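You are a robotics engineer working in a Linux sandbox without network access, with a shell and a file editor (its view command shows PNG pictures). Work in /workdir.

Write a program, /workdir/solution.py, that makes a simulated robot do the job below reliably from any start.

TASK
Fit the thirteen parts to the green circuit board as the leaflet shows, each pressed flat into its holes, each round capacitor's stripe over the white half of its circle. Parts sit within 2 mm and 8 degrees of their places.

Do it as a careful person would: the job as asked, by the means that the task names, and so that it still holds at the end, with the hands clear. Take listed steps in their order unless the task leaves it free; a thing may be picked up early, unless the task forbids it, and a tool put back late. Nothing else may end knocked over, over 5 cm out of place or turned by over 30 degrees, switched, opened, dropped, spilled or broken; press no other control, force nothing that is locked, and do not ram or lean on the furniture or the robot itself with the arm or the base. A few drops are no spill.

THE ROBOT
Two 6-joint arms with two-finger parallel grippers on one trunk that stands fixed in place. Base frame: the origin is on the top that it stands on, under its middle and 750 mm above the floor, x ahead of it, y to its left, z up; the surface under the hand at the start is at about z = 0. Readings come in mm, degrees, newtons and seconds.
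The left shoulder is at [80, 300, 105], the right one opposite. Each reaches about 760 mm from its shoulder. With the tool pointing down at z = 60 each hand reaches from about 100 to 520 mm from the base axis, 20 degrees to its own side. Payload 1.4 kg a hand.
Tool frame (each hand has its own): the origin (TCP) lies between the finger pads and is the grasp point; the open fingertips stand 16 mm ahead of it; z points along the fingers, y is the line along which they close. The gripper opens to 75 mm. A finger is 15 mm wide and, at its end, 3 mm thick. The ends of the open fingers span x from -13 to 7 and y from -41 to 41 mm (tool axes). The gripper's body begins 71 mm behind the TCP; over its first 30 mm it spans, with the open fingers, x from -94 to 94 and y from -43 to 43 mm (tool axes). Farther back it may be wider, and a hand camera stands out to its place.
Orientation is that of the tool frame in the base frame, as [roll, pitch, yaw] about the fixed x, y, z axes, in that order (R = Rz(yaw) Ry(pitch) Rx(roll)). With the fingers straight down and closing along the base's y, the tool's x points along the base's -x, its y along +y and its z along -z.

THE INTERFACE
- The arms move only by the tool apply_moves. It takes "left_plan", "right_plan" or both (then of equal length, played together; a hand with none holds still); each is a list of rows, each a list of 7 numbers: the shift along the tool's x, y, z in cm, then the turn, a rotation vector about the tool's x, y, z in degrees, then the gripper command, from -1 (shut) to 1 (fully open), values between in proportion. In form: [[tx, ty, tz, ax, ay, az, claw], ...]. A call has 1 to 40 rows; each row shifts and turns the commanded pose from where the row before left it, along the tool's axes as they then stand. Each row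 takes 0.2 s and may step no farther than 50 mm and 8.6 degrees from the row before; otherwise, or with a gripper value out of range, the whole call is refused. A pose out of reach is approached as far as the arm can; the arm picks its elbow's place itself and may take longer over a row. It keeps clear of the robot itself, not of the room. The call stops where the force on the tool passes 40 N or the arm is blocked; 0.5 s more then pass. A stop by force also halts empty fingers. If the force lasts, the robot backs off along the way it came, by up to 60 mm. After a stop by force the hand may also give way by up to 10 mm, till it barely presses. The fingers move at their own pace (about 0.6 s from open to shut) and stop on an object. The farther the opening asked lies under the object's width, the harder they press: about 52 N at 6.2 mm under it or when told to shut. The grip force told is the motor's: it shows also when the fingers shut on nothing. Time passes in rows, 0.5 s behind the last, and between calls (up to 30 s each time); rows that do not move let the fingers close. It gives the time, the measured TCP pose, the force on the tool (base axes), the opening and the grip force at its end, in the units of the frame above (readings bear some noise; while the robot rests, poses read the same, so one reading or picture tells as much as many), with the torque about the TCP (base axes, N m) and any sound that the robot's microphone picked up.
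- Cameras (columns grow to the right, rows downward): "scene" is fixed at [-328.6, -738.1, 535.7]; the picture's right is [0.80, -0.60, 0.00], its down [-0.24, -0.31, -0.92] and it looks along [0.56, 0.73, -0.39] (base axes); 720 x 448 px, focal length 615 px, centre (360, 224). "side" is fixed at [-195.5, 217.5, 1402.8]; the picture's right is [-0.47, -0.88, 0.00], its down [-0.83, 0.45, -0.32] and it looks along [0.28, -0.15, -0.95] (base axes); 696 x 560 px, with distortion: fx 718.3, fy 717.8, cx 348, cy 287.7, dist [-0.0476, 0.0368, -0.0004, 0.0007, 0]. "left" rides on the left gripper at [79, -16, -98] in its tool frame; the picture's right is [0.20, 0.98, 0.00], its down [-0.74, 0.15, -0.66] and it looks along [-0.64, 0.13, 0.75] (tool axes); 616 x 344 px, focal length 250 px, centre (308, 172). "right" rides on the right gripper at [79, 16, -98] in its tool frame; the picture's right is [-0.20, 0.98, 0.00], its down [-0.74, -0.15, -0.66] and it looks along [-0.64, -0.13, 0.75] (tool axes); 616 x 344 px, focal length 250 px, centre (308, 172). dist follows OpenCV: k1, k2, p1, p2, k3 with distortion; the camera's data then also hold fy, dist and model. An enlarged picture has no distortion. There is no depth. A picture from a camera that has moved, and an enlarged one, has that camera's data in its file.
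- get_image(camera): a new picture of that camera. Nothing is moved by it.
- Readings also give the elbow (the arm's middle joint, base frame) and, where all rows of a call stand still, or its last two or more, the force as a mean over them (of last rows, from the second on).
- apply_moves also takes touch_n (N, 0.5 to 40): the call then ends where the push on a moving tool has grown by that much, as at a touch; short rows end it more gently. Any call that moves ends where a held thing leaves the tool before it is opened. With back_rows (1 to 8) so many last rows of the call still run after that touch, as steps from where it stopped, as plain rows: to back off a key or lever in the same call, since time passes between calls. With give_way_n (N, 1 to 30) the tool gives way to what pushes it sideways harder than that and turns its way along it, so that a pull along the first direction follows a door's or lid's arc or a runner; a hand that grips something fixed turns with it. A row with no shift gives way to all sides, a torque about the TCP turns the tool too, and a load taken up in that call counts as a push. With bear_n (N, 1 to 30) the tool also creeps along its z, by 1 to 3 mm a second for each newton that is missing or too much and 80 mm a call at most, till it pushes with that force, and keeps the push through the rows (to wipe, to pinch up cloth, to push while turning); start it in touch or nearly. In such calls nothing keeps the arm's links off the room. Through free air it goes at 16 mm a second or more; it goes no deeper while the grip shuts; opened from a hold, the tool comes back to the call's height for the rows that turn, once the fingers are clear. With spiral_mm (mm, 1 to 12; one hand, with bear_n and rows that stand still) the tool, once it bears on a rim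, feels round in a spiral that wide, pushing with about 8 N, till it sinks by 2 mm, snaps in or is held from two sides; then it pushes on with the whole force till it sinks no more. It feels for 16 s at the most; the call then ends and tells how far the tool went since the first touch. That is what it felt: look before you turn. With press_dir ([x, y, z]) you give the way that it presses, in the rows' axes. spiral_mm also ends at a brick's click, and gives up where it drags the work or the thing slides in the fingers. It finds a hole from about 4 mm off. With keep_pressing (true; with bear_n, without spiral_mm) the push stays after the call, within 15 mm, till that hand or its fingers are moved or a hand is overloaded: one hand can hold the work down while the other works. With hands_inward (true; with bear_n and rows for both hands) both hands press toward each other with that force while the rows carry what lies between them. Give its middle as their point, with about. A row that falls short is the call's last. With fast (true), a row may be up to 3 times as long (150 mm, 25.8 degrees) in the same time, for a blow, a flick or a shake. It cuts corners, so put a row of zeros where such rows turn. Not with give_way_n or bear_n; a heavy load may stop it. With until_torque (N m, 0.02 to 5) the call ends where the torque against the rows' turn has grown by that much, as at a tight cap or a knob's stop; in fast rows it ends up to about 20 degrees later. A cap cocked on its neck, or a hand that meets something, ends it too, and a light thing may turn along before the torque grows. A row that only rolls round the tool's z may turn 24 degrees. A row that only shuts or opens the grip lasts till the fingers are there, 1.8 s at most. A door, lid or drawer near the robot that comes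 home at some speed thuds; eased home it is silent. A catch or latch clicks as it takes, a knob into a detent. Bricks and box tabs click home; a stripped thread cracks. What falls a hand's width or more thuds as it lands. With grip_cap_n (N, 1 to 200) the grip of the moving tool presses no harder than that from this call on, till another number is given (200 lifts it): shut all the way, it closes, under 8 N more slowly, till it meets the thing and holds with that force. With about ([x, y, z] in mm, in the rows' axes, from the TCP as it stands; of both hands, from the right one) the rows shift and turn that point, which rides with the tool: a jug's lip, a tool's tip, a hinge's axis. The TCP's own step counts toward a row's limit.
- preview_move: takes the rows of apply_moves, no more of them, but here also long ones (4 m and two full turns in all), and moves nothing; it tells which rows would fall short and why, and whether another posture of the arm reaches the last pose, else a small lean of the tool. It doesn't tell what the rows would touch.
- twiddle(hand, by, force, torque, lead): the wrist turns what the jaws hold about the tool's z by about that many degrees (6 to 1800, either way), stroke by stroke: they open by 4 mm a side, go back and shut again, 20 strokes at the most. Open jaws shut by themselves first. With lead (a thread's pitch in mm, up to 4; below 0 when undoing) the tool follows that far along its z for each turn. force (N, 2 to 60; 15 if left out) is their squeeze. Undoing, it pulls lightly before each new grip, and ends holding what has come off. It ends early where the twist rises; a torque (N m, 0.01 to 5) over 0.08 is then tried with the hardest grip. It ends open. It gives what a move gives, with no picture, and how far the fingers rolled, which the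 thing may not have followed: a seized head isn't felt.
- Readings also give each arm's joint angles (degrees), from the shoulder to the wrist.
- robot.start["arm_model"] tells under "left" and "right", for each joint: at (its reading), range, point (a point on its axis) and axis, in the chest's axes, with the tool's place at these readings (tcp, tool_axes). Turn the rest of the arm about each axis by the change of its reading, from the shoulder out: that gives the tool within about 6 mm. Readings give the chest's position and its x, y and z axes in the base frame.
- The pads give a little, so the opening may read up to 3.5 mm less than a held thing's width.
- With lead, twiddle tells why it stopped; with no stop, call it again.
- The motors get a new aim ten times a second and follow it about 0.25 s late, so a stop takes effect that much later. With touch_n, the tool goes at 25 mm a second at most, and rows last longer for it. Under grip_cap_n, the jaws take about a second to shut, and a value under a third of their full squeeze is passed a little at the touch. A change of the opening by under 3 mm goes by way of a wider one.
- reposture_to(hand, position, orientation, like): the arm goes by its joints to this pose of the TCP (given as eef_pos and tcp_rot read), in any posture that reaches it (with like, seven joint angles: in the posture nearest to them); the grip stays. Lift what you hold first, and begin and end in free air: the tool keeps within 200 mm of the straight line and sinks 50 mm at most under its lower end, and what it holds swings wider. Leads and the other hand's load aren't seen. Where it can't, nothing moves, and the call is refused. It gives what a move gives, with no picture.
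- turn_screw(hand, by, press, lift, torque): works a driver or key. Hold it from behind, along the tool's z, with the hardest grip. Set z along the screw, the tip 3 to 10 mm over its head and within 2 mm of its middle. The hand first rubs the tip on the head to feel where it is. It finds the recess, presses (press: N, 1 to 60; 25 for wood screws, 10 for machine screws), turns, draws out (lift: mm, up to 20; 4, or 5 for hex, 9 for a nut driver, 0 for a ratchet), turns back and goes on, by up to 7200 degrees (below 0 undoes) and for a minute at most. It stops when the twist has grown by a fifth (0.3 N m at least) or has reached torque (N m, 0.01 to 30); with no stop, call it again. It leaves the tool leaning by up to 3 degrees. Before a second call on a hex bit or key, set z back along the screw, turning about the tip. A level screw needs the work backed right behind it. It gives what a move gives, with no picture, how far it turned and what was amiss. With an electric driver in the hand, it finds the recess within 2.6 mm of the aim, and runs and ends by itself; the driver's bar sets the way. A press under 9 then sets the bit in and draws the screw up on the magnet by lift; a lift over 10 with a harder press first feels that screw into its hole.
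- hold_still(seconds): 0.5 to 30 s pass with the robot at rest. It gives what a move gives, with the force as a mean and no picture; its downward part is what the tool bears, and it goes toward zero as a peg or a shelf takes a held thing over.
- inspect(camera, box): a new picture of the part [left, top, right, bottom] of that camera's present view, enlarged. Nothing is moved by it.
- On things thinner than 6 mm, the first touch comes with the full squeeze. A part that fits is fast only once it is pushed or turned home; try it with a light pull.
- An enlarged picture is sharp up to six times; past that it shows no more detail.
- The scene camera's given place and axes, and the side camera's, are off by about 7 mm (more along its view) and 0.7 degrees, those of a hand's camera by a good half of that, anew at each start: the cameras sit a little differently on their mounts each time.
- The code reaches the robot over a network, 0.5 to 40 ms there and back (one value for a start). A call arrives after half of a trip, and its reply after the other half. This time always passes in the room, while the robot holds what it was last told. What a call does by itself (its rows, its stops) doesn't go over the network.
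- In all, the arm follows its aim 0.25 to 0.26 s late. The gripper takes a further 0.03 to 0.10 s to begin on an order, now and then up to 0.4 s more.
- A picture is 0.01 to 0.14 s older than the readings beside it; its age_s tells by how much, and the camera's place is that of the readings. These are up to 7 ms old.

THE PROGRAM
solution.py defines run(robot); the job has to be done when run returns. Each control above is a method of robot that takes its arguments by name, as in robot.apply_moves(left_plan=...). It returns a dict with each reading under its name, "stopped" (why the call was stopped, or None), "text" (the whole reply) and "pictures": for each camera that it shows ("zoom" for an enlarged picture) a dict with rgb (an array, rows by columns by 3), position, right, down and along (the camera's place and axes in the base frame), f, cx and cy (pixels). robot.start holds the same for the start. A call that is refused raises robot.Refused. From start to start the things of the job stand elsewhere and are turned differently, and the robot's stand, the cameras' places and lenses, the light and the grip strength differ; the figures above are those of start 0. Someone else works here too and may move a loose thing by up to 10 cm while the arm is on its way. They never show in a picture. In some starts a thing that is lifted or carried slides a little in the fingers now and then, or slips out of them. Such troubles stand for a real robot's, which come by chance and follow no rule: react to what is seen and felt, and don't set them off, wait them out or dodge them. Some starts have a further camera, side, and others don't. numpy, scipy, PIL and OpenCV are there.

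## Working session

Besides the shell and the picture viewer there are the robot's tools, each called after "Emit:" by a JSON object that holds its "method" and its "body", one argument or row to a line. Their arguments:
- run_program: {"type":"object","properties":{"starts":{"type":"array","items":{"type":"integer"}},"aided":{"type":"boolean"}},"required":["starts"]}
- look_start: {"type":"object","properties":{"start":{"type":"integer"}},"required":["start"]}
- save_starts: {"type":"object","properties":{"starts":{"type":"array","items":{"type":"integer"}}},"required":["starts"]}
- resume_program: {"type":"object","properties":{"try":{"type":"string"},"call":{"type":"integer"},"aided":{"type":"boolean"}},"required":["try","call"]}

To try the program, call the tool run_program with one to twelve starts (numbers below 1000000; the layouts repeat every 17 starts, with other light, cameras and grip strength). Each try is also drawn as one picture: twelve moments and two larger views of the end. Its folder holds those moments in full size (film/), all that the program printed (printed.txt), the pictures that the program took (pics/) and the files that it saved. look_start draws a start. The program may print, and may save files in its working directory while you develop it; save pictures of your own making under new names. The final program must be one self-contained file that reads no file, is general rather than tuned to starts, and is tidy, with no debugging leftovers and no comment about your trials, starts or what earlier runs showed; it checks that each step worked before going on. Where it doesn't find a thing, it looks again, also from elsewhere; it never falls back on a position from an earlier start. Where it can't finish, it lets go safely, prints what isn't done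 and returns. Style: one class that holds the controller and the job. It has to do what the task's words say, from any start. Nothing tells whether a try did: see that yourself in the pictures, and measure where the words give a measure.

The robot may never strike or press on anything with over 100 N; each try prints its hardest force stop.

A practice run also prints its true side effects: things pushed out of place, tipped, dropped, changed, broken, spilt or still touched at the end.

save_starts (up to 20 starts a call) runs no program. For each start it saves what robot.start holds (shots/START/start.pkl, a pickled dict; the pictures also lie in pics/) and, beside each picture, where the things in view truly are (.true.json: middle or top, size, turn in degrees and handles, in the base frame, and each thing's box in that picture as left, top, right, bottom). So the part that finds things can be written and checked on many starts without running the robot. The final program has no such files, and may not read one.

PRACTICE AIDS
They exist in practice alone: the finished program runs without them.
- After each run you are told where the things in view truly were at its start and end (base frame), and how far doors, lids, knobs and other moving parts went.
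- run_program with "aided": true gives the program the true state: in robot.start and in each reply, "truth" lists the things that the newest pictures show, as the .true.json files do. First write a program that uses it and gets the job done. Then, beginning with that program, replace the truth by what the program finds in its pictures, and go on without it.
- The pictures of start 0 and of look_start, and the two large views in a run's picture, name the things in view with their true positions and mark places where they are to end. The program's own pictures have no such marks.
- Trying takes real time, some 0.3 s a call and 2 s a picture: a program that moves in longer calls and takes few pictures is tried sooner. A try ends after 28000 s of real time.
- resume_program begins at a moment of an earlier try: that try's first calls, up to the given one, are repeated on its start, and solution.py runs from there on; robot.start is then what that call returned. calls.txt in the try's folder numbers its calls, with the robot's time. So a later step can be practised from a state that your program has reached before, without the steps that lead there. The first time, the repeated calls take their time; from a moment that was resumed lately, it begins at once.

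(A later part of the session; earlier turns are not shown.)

View /workdir/tmp/a.png

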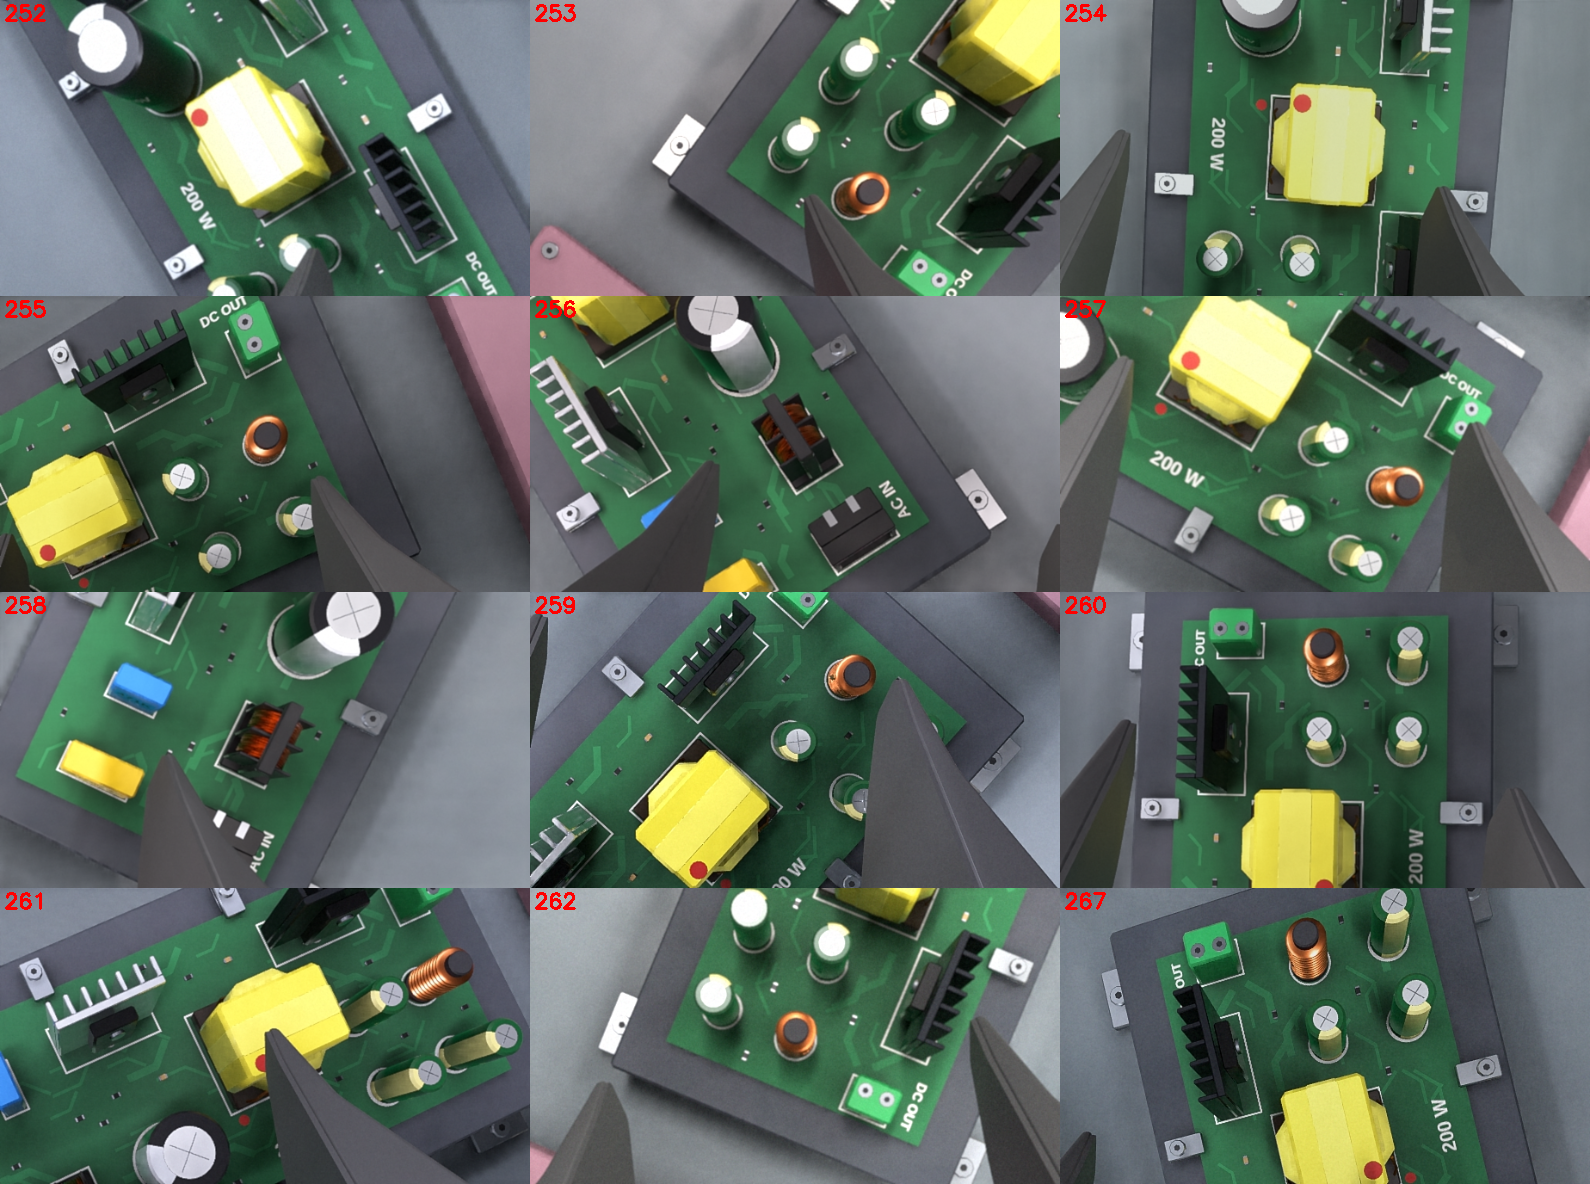

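View /workdir/runs/042_start255/film.png

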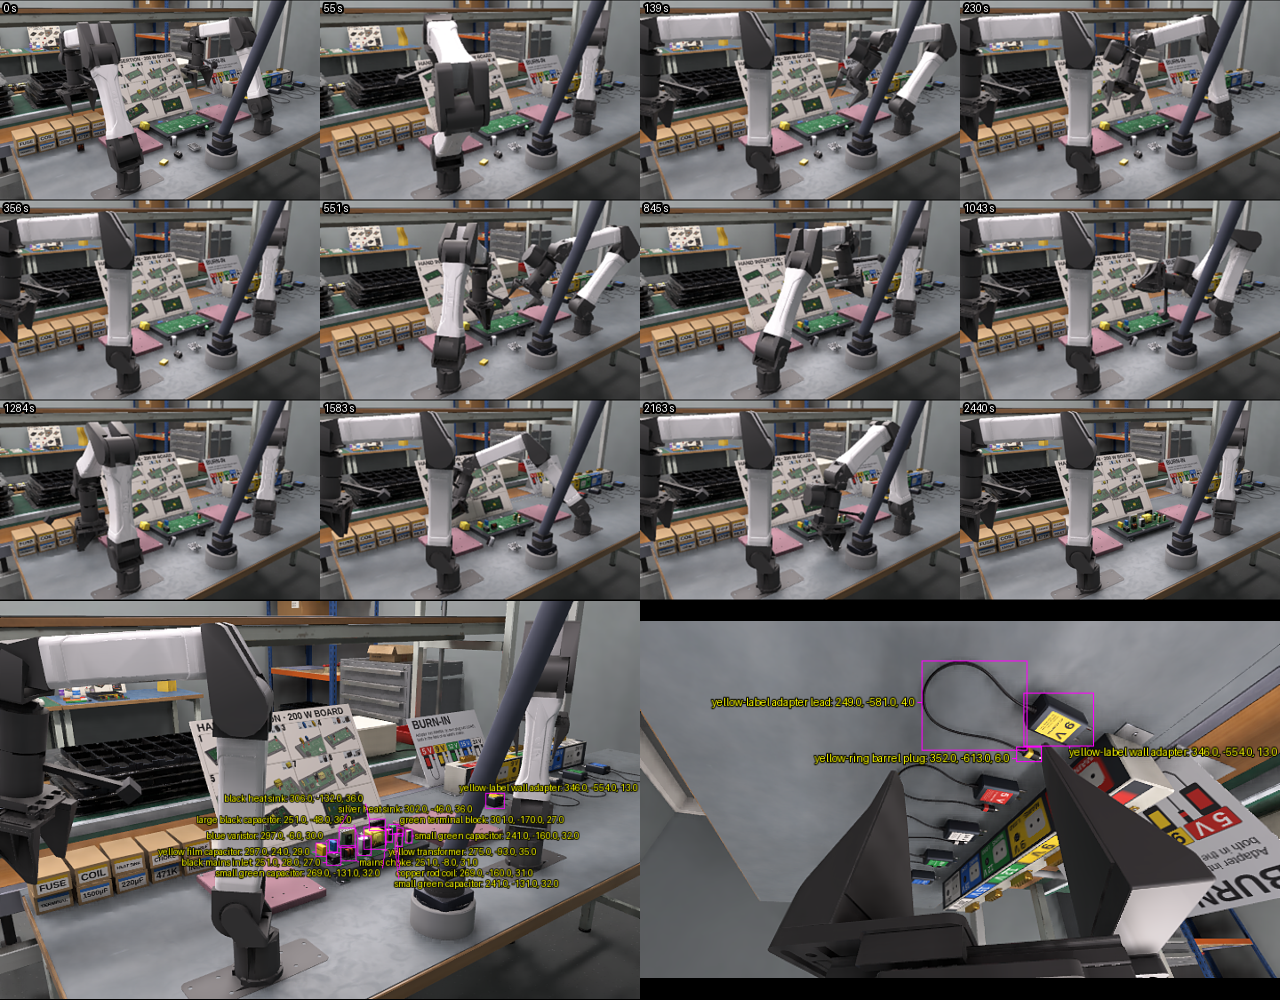

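Emit:
{"method": "run_program", "body": {
  "starts": [263,264,265,266,268,271,272,275,279,282],
  "aided": false
}}

```text
start 263: the program ran to its end; ended at 2008 s after 1484 calls; force stops 0; side effects: none; picture: runs/043_start263/film.png
truly, at the start (base frame, mm): black mains inlet middle [137.0, 632.0, 8.0], turned 164.0 degrees; yellow film capacitor middle [208.0, 751.0, 5.0], turned 27.0 degrees; blue varistor middle [353.0, 368.0, 4.0], turned -102.0 degrees; mains choke middle [119.0, 583.0, 14.0], turned -88.0 degrees; large black capacitor middle [115.0, 385.0, 18.0], turned 12.0 degrees; silver heat sink middle [268.0, 608.0, 21.0], turned -21.0 degrees; yellow transformer middle [313.0, 697.0, 17.0], turned -156.0 degrees; black heat sink middle [137.0, 204.0, 7.0], turned -65.0 degrees; green terminal block middle [153.0, -55.0, 6.0], turned 54.0 degrees; copper rod coil middle [495.0, 7.0, 7.0], turned 84.0 degrees; small green capacitor middle [105.0, 149.0, 6.0], turned 156.0 degrees; small green capacitor middle [448.0, 80.0, 6.0], turned 38.0 degrees; small green capacitor middle [22.0, 99.0, 6.0], turned -71.0 degrees; leaflet middle [505.0, 338.0, 133.0], turned -89.0 degrees; red-label wall adapter middle [346.0, -289.0, 13.0], turned -87.0 degrees; yellow-ring barrel plug middle [352.0, -213.0, 6.0], turned -94.0 degrees
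truly, at the end (base frame, mm): black mains inlet middle [251.0, 428.0, 27.0], turned -90.0 degrees; yellow film capacitor middle [297.0, 424.0, 29.0], turned -89.0 degrees; blue varistor middle [297.0, 394.0, 30.0], turned -89.0 degrees; mains choke middle [251.0, 392.0, 31.0], turned -90.0 degrees; large black capacitor middle [251.0, 352.0, 36.0], turned -90.0 degrees; silver heat sink middle [302.0, 354.0, 36.0], turned -90.0 degrees; yellow transformer middle [275.0, 307.0, 35.0], turned -90.0 degrees; black heat sink middle [306.0, 268.0, 36.0], turned -90.0 degrees; green terminal block middle [301.0, 230.0, 27.0], turned -90.0 degrees; copper rod coil middle [269.0, 240.0, 31.0], turned -89.0 degrees; small green capacitor middle [269.0, 269.0, 32.0], turned -89.0 degrees; small green capacitor middle [241.0, 269.0, 32.0], turned -89.0 degrees; small green capacitor middle [241.0, 240.0, 32.0], turned -90.0 degrees; small spares box middle [448.0, 635.0, 51.0], turned -90.0 degrees; small spares box middle [445.0, 635.0, 17.0], turned -92.0 degrees; small spares box middle [445.0, 699.0, 51.0], turned -91.0 degrees
566 s: the varistor is not where it was
853 s: the coil is not where it was
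1179 s: the small capacitor is not where it was
1505 s: no free way for the left arm
1516 s: the left arm fell short
1563 s: the left arm fell short
All parts are fitted.

start 264: the program ran to its end; ended at 2352 s after 1614 calls; force stops 0; side effects: none; picture: runs/043_start264/film.png
truly, at the start (base frame, mm): black mains inlet middle [79.0, 103.0, 8.0], turned -166.0 degrees; yellow film capacitor middle [347.0, 284.0, 19.0], turned 141.0 degrees; blue varistor middle [194.0, 379.0, 4.0], turned 155.0 degrees; mains choke middle [170.0, 136.0, 14.0], turned -97.0 degrees; large black capacitor middle [135.0, 45.0, 18.0], turned 64.0 degrees; silver heat sink middle [149.0, 275.0, 7.0], turned -72.0 degrees; yellow transformer middle [242.0, 440.0, 17.0], turned -64.0 degrees; black heat sink middle [303.0, -114.0, 18.0], turned 21.0 degrees; green terminal block middle [358.0, -181.0, 20.0], turned 145.0 degrees; copper rod coil middle [222.0, -172.0, 23.0], turned -180.0 degrees; small green capacitor middle [231.0, -374.0, 6.0], turned 159.0 degrees; small green capacitor middle [182.0, 45.0, 6.0], turned 154.0 degrees; small green capacitor middle [142.0, -57.0, 6.0], turned -28.0 degrees; small spares box middle [448.0, 335.0, 51.0], turned -90.0 degrees; small spares box middle [445.0, 335.0, 17.0], turned -92.0 degrees; small spares box middle [445.0, 399.0, 51.0], turned -91.0 degrees
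truly, at the end (base frame, mm): black mains inlet middle [251.0, 128.0, 27.0], turned -90.0 degrees; yellow film capacitor middle [297.0, 124.0, 29.0], turned 90.0 degrees; blue varistor middle [297.0, 94.0, 30.0], turned -91.0 degrees; mains choke middle [251.0, 92.0, 31.0], turned -90.0 degrees; large black capacitor middle [251.0, 52.0, 36.0], turned -90.0 degrees; silver heat sink middle [302.0, 54.0, 36.0], turned -91.0 degrees; yellow transformer middle [275.0, 7.0, 35.0], turned -90.0 degrees; black heat sink middle [306.0, -32.0, 36.0], turned -91.0 degrees; green terminal block middle [301.0, -70.0, 27.0], turned -90.0 degrees; copper rod coil middle [269.0, -60.0, 31.0], turned 89.0 degrees; small green capacitor middle [241.0, -60.0, 32.0], turned -91.0 degrees; small green capacitor middle [269.0, -31.0, 32.0], turned -88.0 degrees; small green capacitor middle [241.0, -31.0, 32.0], turned -90.0 degrees; yellow-label adapter lead middle [249.0, -481.0, 4.0]; red-label wall adapter middle [346.0, -589.0, 13.0], turned -87.0 degrees; yellow-label wall adapter middle [346.0, -454.0, 13.0], turned -94.0 degrees
714 s: the coil has left the right fingers
751 s: the coil has left the right fingers
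789 s: no hand can take the coil
808 s: no hand can take the coil
828 s: no hand can take the coil
846 s: no hand can take the coil
863 s: no hand can take the coil
881 s: no hand can take the coil
900 s: no hand can take the coil
916 s: no hand can take the coil
933 s: no hand can take the coil
949 s: no hand can take the coil
967 s: no hand can take the coil
984 s: no hand can take the coil
1002 s: no hand can take the coil
1020 s: no hand can take the coil
1036 s: no hand can take the coil
1053 s: no hand can take the coil
1072 s: no hand can take the coil
1089 s: no hand can take the coil
1106 s: no hand can take the coil
1123 s: no hand can take the coil
1140 s: no hand can take the coil
1158 s: no hand can take the coil
1176 s: no hand can take the coil
1193 s: no hand can take the coil
1209 s: no hand can take the coil
1226 s: no hand can take the coil
1244 s: no hand can take the coil
1262 s: no hand can take the coil
2003 s: the terminal doesn't sit well
2013 s: the terminal doesn't show in the right hand
2020 s: the terminal doesn't show in the right hand
2021 s: the terminal doesn't show in the right hand
2023 s: the terminal doesn't show in the right hand
All parts are fitted.

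start 265: the program ran to its end; ended at 1625 s after 1283 calls; force stops 0; side effects: none; picture: runs/043_start265/film.png
truly, at the start (base frame, mm): black mains inlet middle [340.0, 326.0, 8.0], turned -124.0 degrees; yellow film capacitor middle [317.0, 414.0, 19.0], turned -84.0 degrees; blue varistor middle [375.0, 299.0, 4.0], turned 92.0 degrees; mains choke middle [172.0, 559.0, 14.0], turned -29.0 degrees; large black capacitor middle [123.0, 198.0, 18.0], turned -42.0 degrees; silver heat sink middle [183.0, 308.0, 7.0], turned -81.0 degrees; yellow transformer middle [299.0, 571.0, 17.0], turned 75.0 degrees; black heat sink middle [364.0, 140.0, 7.0], turned 43.0 degrees; green terminal block middle [258.0, -214.0, 6.0], turned 73.0 degrees; copper rod coil middle [104.0, 65.0, 7.0], turned 162.0 degrees; small green capacitor middle [62.0, 96.0, 6.0], turned -36.0 degrees; small green capacitor middle [411.0, -91.0, 6.0], turned -53.0 degrees; small green capacitor middle [167.0, 110.0, 6.0], turned 17.0 degrees; yellow-label wall adapter middle [346.0, -304.0, 13.0], turned -94.0 degrees; leaflet middle [505.0, 226.0, 133.0], turned -90.0 degrees; yellow-ring barrel plug middle [352.0, -363.0, 6.0], turned -94.0 degrees
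truly, at the end (base frame, mm): black mains inlet middle [251.0, 278.0, 27.0], turned -90.0 degrees; yellow film capacitor middle [297.0, 274.0, 29.0], turned -90.0 degrees; blue varistor middle [297.0, 244.0, 30.0], turned -90.0 degrees; mains choke middle [251.0, 242.0, 31.0], turned 90.0 degrees; large black capacitor middle [251.0, 202.0, 36.0], turned -89.0 degrees; silver heat sink middle [302.0, 204.0, 36.0], turned -90.0 degrees; yellow transformer middle [275.0, 157.0, 35.0], turned -90.0 degrees; black heat sink middle [306.0, 118.0, 36.0], turned -90.0 degrees; green terminal block middle [301.0, 80.0, 27.0], turned -90.0 degrees; copper rod coil middle [269.0, 90.0, 31.0], turned 91.0 degrees; small green capacitor middle [241.0, 119.0, 32.0], turned -89.0 degrees; small green capacitor middle [241.0, 90.0, 32.0], turned -91.0 degrees; small green capacitor middle [269.0, 119.0, 32.0], turned -90.0 degrees; red-label wall adapter middle [346.0, -439.0, 13.0], turned -87.0 degrees; yellow-label adapter lead middle [249.0, -331.0, 4.0]; yellow-ring barrel plug middle [352.0, -363.0, 6.0], turned -94.0 degrees
635 s: the film capacitor is not where it was
All parts are fitted.

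start 266: the program ran to its end; ended at 1650 s after 1283 calls; force stops 0; side effects: none; picture: runs/043_start266/film.png
truly, at the start (base frame, mm): black mains inlet middle [238.0, 512.0, 8.0], turned 37.0 degrees; yellow film capacitor middle [129.0, 125.0, 5.0], turned 91.0 degrees; blue varistor middle [368.0, 233.0, 4.0], turned -146.0 degrees; mains choke middle [233.0, 273.0, 12.0], turned 71.0 degrees; large black capacitor middle [331.0, 473.0, 18.0], turned 170.0 degrees; silver heat sink middle [369.0, 282.0, 10.0], turned -71.0 degrees; yellow transformer middle [362.0, 71.0, 17.0], turned 94.0 degrees; black heat sink middle [279.0, -20.0, 14.0], turned 180.0 degrees; green terminal block middle [233.0, -278.0, 6.0], turned -54.0 degrees; copper rod coil middle [68.0, -39.0, 7.0], turned -122.0 degrees; small green capacitor middle [257.0, -115.0, 20.0], turned -171.0 degrees; small green capacitor middle [168.0, 168.0, 6.0], turned -160.0 degrees; small green capacitor middle [112.0, -212.0, 6.0], turned -71.0 degrees; yellow-label wall adapter middle [346.0, -354.0, 13.0], turned -94.0 degrees; leaflet middle [507.0, 176.0, 133.0], turned -89.0 degrees; small spares box middle [448.0, 435.0, 51.0], turned -90.0 degrees
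truly, at the end (base frame, mm): black mains inlet middle [251.0, 228.0, 27.0], turned -89.0 degrees; yellow film capacitor middle [297.0, 224.0, 29.0], turned 91.0 degrees; blue varistor middle [297.0, 194.0, 30.0], turned -90.0 degrees; mains choke middle [251.0, 192.0, 31.0], turned -90.0 degrees; large black capacitor middle [251.0, 152.0, 36.0], turned -89.0 degrees; silver heat sink middle [302.0, 154.0, 36.0], turned -90.0 degrees; yellow transformer middle [275.0, 107.0, 35.0], turned -90.0 degrees; black heat sink middle [306.0, 68.0, 36.0], turned -89.0 degrees; green terminal block middle [301.0, 30.0, 27.0], turned -90.0 degrees; copper rod coil middle [269.0, 40.0, 31.0], turned 90.0 degrees; small green capacitor middle [241.0, 69.0, 32.0], turned -90.0 degrees; small green capacitor middle [269.0, 69.0, 32.0], turned -88.0 degrees; small green capacitor middle [241.0, 40.0, 32.0], turned -90.0 degrees; red-label wall adapter middle [346.0, -489.0, 13.0], turned -87.0 degrees; yellow-label adapter lead middle [249.0, -381.0, 4.0]; yellow-label wall adapter middle [346.0, -354.0, 13.0], turned -94.0 degrees
All parts are fitted.

start 268: the program ran to its end; ended at 2169 s after 1770 calls; force stops 0; side effects: none; picture: runs/043_start268/film.png
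truly, at the start (base frame, mm): black mains inlet middle [204.0, 323.0, 8.0], turned 130.0 degrees; yellow film capacitor middle [419.0, 213.0, 5.0], turned 115.0 degrees; blue varistor middle [336.0, 370.0, 4.0], turned -133.0 degrees; mains choke middle [114.0, -16.0, 14.0], turned 156.0 degrees; large black capacitor middle [151.0, 204.0, 12.0], turned -91.0 degrees; silver heat sink middle [159.0, 266.0, 10.0], turned 52.0 degrees; yellow transformer middle [105.0, 83.0, 17.0], turned -108.0 degrees; black heat sink middle [177.0, -4.0, 7.0], turned 49.0 degrees; green terminal block middle [92.0, -110.0, 6.0], turned -157.0 degrees; copper rod coil middle [221.0, -159.0, 7.0], turned 106.0 degrees; small green capacitor middle [430.0, -292.0, 6.0], turned -104.0 degrees; small green capacitor middle [98.0, -170.0, 6.0], turned 116.0 degrees; small green capacitor middle [251.0, -347.0, 20.0], turned -29.0 degrees; small spares box middle [448.0, 285.0, 51.0], turned -90.0 degrees; small spares box middle [445.0, 349.0, 51.0], turned -91.0 degrees; small spares box middle [445.0, 285.0, 17.0], turned -92.0 degrees
truly, at the end (base frame, mm): black mains inlet middle [251.0, 78.0, 27.0], turned -90.0 degrees; yellow film capacitor middle [297.0, 74.0, 29.0], turned -91.0 degrees; blue varistor middle [297.0, 44.0, 30.0], turned 90.0 degrees; mains choke middle [251.0, 42.0, 31.0], turned 90.0 degrees; large black capacitor middle [251.0, 2.0, 36.0], turned -90.0 degrees; silver heat sink middle [302.0, 4.0, 36.0], turned -90.0 degrees; yellow transformer middle [275.0, -43.0, 35.0], turned -90.0 degrees; black heat sink middle [306.0, -82.0, 36.0], turned -90.0 degrees; green terminal block middle [301.0, -120.0, 27.0], turned -90.0 degrees; copper rod coil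 middle [269.0, -110.0, 31.0], turned -89.0 degrees; small green capacitor middle [241.0, -81.0, 32.0], turned -90.0 degrees; small green capacitor middle [269.0, -81.0, 32.0], turned -92.0 degrees; small green capacitor middle [241.0, -110.0, 32.0], turned -91.0 degrees; yellow-label adapter lead middle [249.0, -531.0, 4.0]; yellow-label wall adapter middle [346.0, -504.0, 13.0], turned -94.0 degrees; yellow-ring barrel plug middle [352.0, -563.0, 6.0], turned -94.0 degrees
1172 s: the left fingers missed the small capacitor
1845 s: the large capacitor did not go into its holes
1930 s: no free way for the left arm
All parts are fitted.

start 271: the program ran to its end; ended at 2167 s after 1642 calls; force stops 0; side effects: none; picture: runs/043_start271/film.png
truly, at the start (base frame, mm): black mains inlet middle [99.0, 682.0, 8.0], turned 103.0 degrees; yellow film capacitor middle [295.0, 766.0, 14.0], turned -83.0 degrees; blue varistor middle [201.0, 784.0, 4.0], turned -97.0 degrees; mains choke middle [35.0, 740.0, 14.0], turned -11.0 degrees; large black capacitor middle [258.0, 839.0, 18.0], turned 159.0 degrees; silver heat sink middle [161.0, 543.0, 7.0], turned 44.0 degrees; yellow transformer middle [145.0, 467.0, 17.0], turned 91.0 degrees; black heat sink middle [290.0, 52.0, 7.0], turned -168.0 degrees; green terminal block middle [365.0, 299.0, 10.0], turned -176.0 degrees; copper rod coil middle [408.0, 159.0, 7.0], turned -170.0 degrees; small green capacitor middle [215.0, 204.0, 20.0], turned -2.0 degrees; small green capacitor middle [418.0, 46.0, 6.0], turned 161.0 degrees; small green capacitor middle [42.0, 157.0, 6.0], turned 151.0 degrees; red-label wall adapter middle [346.0, -189.0, 13.0], turned -87.0 degrees; leaflet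 middle [508.0, 470.0, 133.0], turned -92.0 degrees; yellow-ring barrel plug middle [352.0, -113.0, 6.0], turned -94.0 degrees
truly, at the end (base frame, mm): black mains inlet middle [251.0, 528.0, 27.0], turned -90.0 degrees; yellow film capacitor middle [297.0, 524.0, 29.0], turned -91.0 degrees; blue varistor middle [297.0, 494.0, 30.0], turned 91.0 degrees; mains choke middle [251.0, 492.0, 31.0], turned 89.0 degrees; large black capacitor middle [251.0, 452.0, 36.0], turned -89.0 degrees; silver heat sink middle [302.0, 454.0, 36.0], turned -89.0 degrees; yellow transformer middle [275.0, 407.0, 35.0], turned -90.0 degrees; black heat sink middle [306.0, 368.0, 36.0], turned -90.0 degrees; green terminal block middle [301.0, 330.0, 27.0], turned -90.0 degrees; copper rod coil middle [269.0, 340.0, 31.0], turned -88.0 degrees; small green capacitor middle [269.0, 369.0, 32.0], turned -90.0 degrees; small green capacitor middle [241.0, 340.0, 32.0], turned -91.0 degrees; small green capacitor middle [241.0, 369.0, 32.0], turned -90.0 degrees; leaflet middle [508.0, 470.0, 133.0], turned -92.0 degrees; small spares box middle [448.0, 735.0, 51.0], turned -90.0 degrees; small spares box middle [445.0, 735.0, 17.0], turned -92.0 degrees
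1333 s: no free way for the right arm
All parts are fitted.

start 272: the program ran to its end; ended at 1883 s after 1474 calls; force stops 0; side effects: none; picture: runs/043_start272/film.png
truly, at the start (base frame, mm): black mains inlet middle [102.0, 91.0, 8.0], turned -80.0 degrees; yellow film capacitor middle [99.0, 155.0, 5.0], turned -158.0 degrees; blue varistor middle [369.0, -25.0, 4.0], turned -114.0 degrees; mains choke middle [331.0, 337.0, 14.0], turned -103.0 degrees; large black capacitor middle [173.0, 55.0, 18.0], turned -27.0 degrees; silver heat sink middle [112.0, 9.0, 7.0], turned 173.0 degrees; yellow transformer middle [338.0, 73.0, 21.0], turned 179.0 degrees; black heat sink middle [177.0, -85.0, 7.0], turned 135.0 degrees; green terminal block middle [201.0, -139.0, 8.0], turned 62.0 degrees; copper rod coil middle [345.0, -215.0, 7.0], turned -133.0 degrees; small green capacitor middle [374.0, -186.0, 6.0], turned -131.0 degrees; small green capacitor middle [412.0, -289.0, 6.0], turned 53.0 degrees; small green capacitor middle [421.0, -360.0, 6.0], turned 65.0 degrees; small spares box middle [445.0, 299.0, 51.0], turned -91.0 degrees; small spares box middle [448.0, 235.0, 51.0], turned -90.0 degrees; small spares box middle [451.0, 363.0, 51.0], turned -92.0 degrees
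truly, at the end (base frame, mm): black mains inlet middle [251.0, 28.0, 27.0], turned -89.0 degrees; yellow film capacitor middle [297.0, 24.0, 29.0], turned 90.0 degrees; blue varistor middle [297.0, -6.0, 30.0], turned 90.0 degrees; mains choke middle [251.0, -8.0, 31.0], turned 90.0 degrees; large black capacitor middle [251.0, -48.0, 36.0], turned -90.0 degrees; silver heat sink middle [302.0, -46.0, 36.0], turned -89.0 degrees; yellow transformer middle [275.0, -93.0, 35.0], turned -90.0 degrees; black heat sink middle [306.0, -132.0, 36.0], turned -89.0 degrees; green terminal block middle [301.0, -170.0, 27.0], turned -90.0 degrees; copper rod coil middle [269.0, -160.0, 31.0], turned -91.0 degrees; small green capacitor middle [269.0, -131.0, 32.0], turned -90.0 degrees; small green capacitor middle [241.0, -131.0, 32.0], turned -89.0 degrees; small green capacitor middle [241.0, -160.0, 32.0], turned -90.0 degrees; yellow-label adapter lead middle [249.0, -581.0, 4.0]; yellow-label wall adapter middle [346.0, -554.0, 13.0], turned -94.0 degrees; yellow-ring barrel plug middle [352.0, -613.0, 6.0], turned -94.0 degrees
All parts are fitted.

start 275: the program ran to its end; ended at 1723 s after 1369 calls; force stops 0; side effects: none; picture: runs/043_start275/film.png
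truly, at the start (base frame, mm): black mains inlet middle [222.0, 277.0, 8.0], turned -111.0 degrees; yellow film capacitor middle [374.0, 252.0, 5.0], turned 157.0 degrees; blue varistor middle [313.0, 417.0, 18.0], turned 91.0 degrees; mains choke middle [279.0, 539.0, 14.0], turned 66.0 degrees; large black capacitor middle [140.0, 141.0, 18.0], turned -15.0 degrees; silver heat sink middle [120.0, 429.0, 7.0], turned -154.0 degrees; yellow transformer middle [269.0, 274.0, 20.0], turned 91.0 degrees; black heat sink middle [249.0, -224.0, 7.0], turned 11.0 degrees; green terminal block middle [322.0, -23.0, 6.0], turned -7.0 degrees; copper rod coil middle [143.0, 48.0, 7.0], turned -126.0 degrees; small green capacitor middle [157.0, -245.0, 6.0], turned 165.0 degrees; small green capacitor middle [142.0, -26.0, 6.0], turned 4.0 degrees; small green capacitor middle [383.0, -237.0, 6.0], turned -77.0 degrees; yellow-label wall adapter middle [346.0, -354.0, 13.0], turned -94.0 degrees; small spares box middle [448.0, 435.0, 51.0], turned -90.0 degrees; yellow-ring barrel plug middle [352.0, -413.0, 6.0], turned -94.0 degrees
truly, at the end (base frame, mm): black mains inlet middle [251.0, 228.0, 27.0], turned -90.0 degrees; yellow film capacitor middle [297.0, 224.0, 29.0], turned -89.0 degrees; blue varistor middle [297.0, 194.0, 30.0], turned 90.0 degrees; mains choke middle [251.0, 192.0, 31.0], turned -90.0 degrees; large black capacitor middle [251.0, 152.0, 36.0], turned -90.0 degrees; silver heat sink middle [302.0, 154.0, 36.0], turned -90.0 degrees; yellow transformer middle [275.0, 107.0, 35.0], turned -90.0 degrees; black heat sink middle [306.0, 68.0, 36.0], turned -91.0 degrees; green terminal block middle [301.0, 30.0, 27.0], turned -91.0 degrees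; copper rod coil middle [269.0, 40.0, 31.0], turned -89.0 degrees; small green capacitor middle [241.0, 69.0, 32.0], turned -90.0 degrees; small green capacitor middle [269.0, 69.0, 32.0], turned -91.0 degrees; small green capacitor middle [241.0, 40.0, 32.0], turned -91.0 degrees; red-label wall adapter middle [346.0, -489.0, 13.0], turned -87.0 degrees; yellow-label adapter lead middle [249.0, -381.0, 4.0]; yellow-ring barrel plug middle [352.0, -413.0, 6.0], turned -94.0 degrees
All parts are fitted.

start 279: the program ran to its end; ended at 2150 s after 1661 calls; force stops 0; side effects: none; picture: runs/043_start279/film.png
truly, at the start (base frame, mm): black mains inlet middle [88.0, -13.0, 8.0], turned 130.0 degrees; yellow film capacitor middle [145.0, 179.0, 5.0], turned -111.0 degrees; blue varistor middle [38.0, 166.0, 4.0], turned 163.0 degrees; mains choke middle [169.0, 91.0, 14.0], turned 61.0 degrees; large black capacitor middle [128.0, 376.0, 18.0], turned 104.0 degrees; silver heat sink middle [365.0, 147.0, 8.0], turned 55.0 degrees; yellow transformer middle [347.0, 396.0, 17.0], turned -134.0 degrees; black heat sink middle [147.0, -57.0, 7.0], turned -71.0 degrees; green terminal block middle [7.0, -160.0, 6.0], turned 121.0 degrees; copper rod coil middle [296.0, -340.0, 7.0], turned 42.0 degrees; small green capacitor middle [481.0, -214.0, 6.0], turned 95.0 degrees; small green capacitor middle [178.0, -71.0, 6.0], turned -162.0 degrees; small green capacitor middle [186.0, -159.0, 25.0], turned 46.0 degrees; small spares box middle [448.0, 335.0, 51.0], turned -90.0 degrees; small spares box middle [445.0, 335.0, 17.0], turned -92.0 degrees; small spares box middle [445.0, 399.0, 51.0], turned -91.0 degrees
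truly, at the end (base frame, mm): black mains inlet middle [251.0, 128.0, 27.0], turned -90.0 degrees; yellow film capacitor middle [297.0, 124.0, 29.0], turned 90.0 degrees; blue varistor middle [297.0, 94.0, 30.0], turned 90.0 degrees; mains choke middle [251.0, 92.0, 31.0], turned 89.0 degrees; large black capacitor middle [251.0, 52.0, 36.0], turned -91.0 degrees; silver heat sink middle [302.0, 54.0, 36.0], turned -89.0 degrees; yellow transformer middle [275.0, 7.0, 35.0], turned -90.0 degrees; black heat sink middle [306.0, -32.0, 36.0], turned -90.0 degrees; green terminal block middle [301.0, -70.0, 27.0], turned -90.0 degrees; copper rod coil middle [269.0, -60.0, 31.0], turned 89.0 degrees; small green capacitor middle [241.0, -60.0, 32.0], turned -91.0 degrees; small green capacitor middle [269.0, -31.0, 32.0], turned -93.0 degrees; small green capacitor middle [241.0, -31.0, 32.0], turned -90.0 degrees; yellow-label adapter lead middle [249.0, -481.0, 4.0]; yellow-label wall adapter middle [346.0, -454.0, 13.0], turned -94.0 degrees; yellow-ring barrel plug middle [352.0, -513.0, 6.0], turned -94.0 degrees
1193 s: the small capacitor doesn't sit well
1497 s: the left arm fell short
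1540 s: no free way for the left arm
1540 s: no free way for the left arm
1540 s: no free way for the left arm
1540 s: no free way for the left arm
1540 s: no free way for the left arm
1540 s: no free way for the left arm
1540 s: no free way for the left arm
1540 s: no free way for the left arm
1540 s: no free way for the left arm
1540 s: no free way for the left arm
1540 s: no free way for the left arm
1540 s: no free way for the left arm
1826 s: the large capacitor did not go into its holes
All parts are fitted.

start 282: the program ran to its end; ended at 1984 s after 1607 calls; force stops 0; side effects: none; picture: runs/043_start282/film.png
truly, at the start (base frame, mm): black mains inlet middle [340.0, 326.0, 8.0], turned -124.0 degrees; yellow film capacitor middle [317.0, 414.0, 19.0], turned -84.0 degrees; blue varistor middle [375.0, 299.0, 4.0], turned 92.0 degrees; mains choke middle [172.0, 559.0, 14.0], turned -29.0 degrees; large black capacitor middle [123.0, 198.0, 18.0], turned -42.0 degrees; silver heat sink middle [183.0, 308.0, 7.0], turned -81.0 degrees; yellow transformer middle [299.0, 571.0, 17.0], turned 75.0 degrees; black heat sink middle [364.0, 140.0, 7.0], turned 43.0 degrees; green terminal block middle [258.0, -214.0, 6.0], turned 73.0 degrees; copper rod coil middle [104.0, 65.0, 7.0], turned 162.0 degrees; small green capacitor middle [62.0, 96.0, 6.0], turned -36.0 degrees; small green capacitor middle [411.0, -91.0, 6.0], turned -53.0 degrees; small green capacitor middle [167.0, 110.0, 6.0], turned 17.0 degrees; yellow-label wall adapter middle [346.0, -304.0, 13.0], turned -94.0 degrees; leaflet middle [505.0, 226.0, 133.0], turned -91.0 degrees; yellow-ring barrel plug middle [352.0, -363.0, 6.0], turned -94.0 degrees
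truly, at the end (base frame, mm): black mains inlet middle [251.0, 278.0, 27.0], turned -90.0 degrees; yellow film capacitor middle [297.0, 274.0, 29.0], turned -89.0 degrees; blue varistor middle [297.0, 244.0, 30.0], turned -90.0 degrees; mains choke middle [251.0, 242.0, 31.0], turned 90.0 degrees; large black capacitor middle [251.0, 202.0, 36.0], turned -89.0 degrees; silver heat sink middle [302.0, 204.0, 36.0], turned -90.0 degrees; yellow transformer middle [275.0, 157.0, 35.0], turned -90.0 degrees; black heat sink middle [305.0, 118.0, 40.0], turned 89.0 degrees; green terminal block middle [301.0, 80.0, 27.0], turned -89.0 degrees; copper rod coil middle [269.0, 90.0, 31.0], turned 90.0 degrees; small green capacitor middle [241.0, 119.0, 32.0], turned -90.0 degrees; small green capacitor middle [241.0, 90.0, 32.0], turned -89.0 degrees; small green capacitor middle [269.0, 119.0, 32.0], turned -91.0 degrees; red-label wall adapter middle [346.0, -439.0, 13.0], turned -87.0 degrees; yellow-label adapter lead middle [249.0, -331.0, 4.0]; small spares box middle [445.0, 549.0, 51.0], turned -91.0 degrees
1612 s: no free way for the right arm
1738 s: the black heat sink doesn't sit well
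1844 s: the black heat sink doesn't sit well
All parts are fitted.
```

```bash
cd /workdir
cat > t_map.py <<'E'
import glob,json,os,sys,cv2,numpy as np
d=sys.argv[1];lo,hi=float(sys.argv[2]),float(sys.argv[3]);step=int(sys.argv[4]) if len(sys.argv)>4 else 1
calls=[l.split() for l in open(d+'/calls.txt')]
pc=[c for c in calls if c[3] in('inspect','get_image')]
fs=sorted([f for f in glob.glob(d+'/pics/*.json') if not os.path.basename(f).startswith('000')],key=lambda f:int(os.path.basename(f).split('_')[0]))
ims=[]
for c,f in list(zip(pc,fs)):
    if lo<=float(c[1])<=hi:
        im=cv2.resize(cv2.imread(f[:-4]+'png'),(320,179),interpolation=cv2.INTER_AREA);cv2.putText(im,'%s %ss'%(os.path.basename(f).split('_')[0],c[1][:-2]),(4,14),0,.5,(0,0,255),1);ims.append(im)
ims=ims[::step];print(len(ims))
while len(ims)%5:ims.append(0*ims[0])
cv2.imwrite('/tmp/a.png',np.vstack([np.hstack(ims[i:i+5]) for i in range(0,len(ims),5)]))
E
python3 t_map.py runs/043_start282 1600 1790
```

```text
47
```

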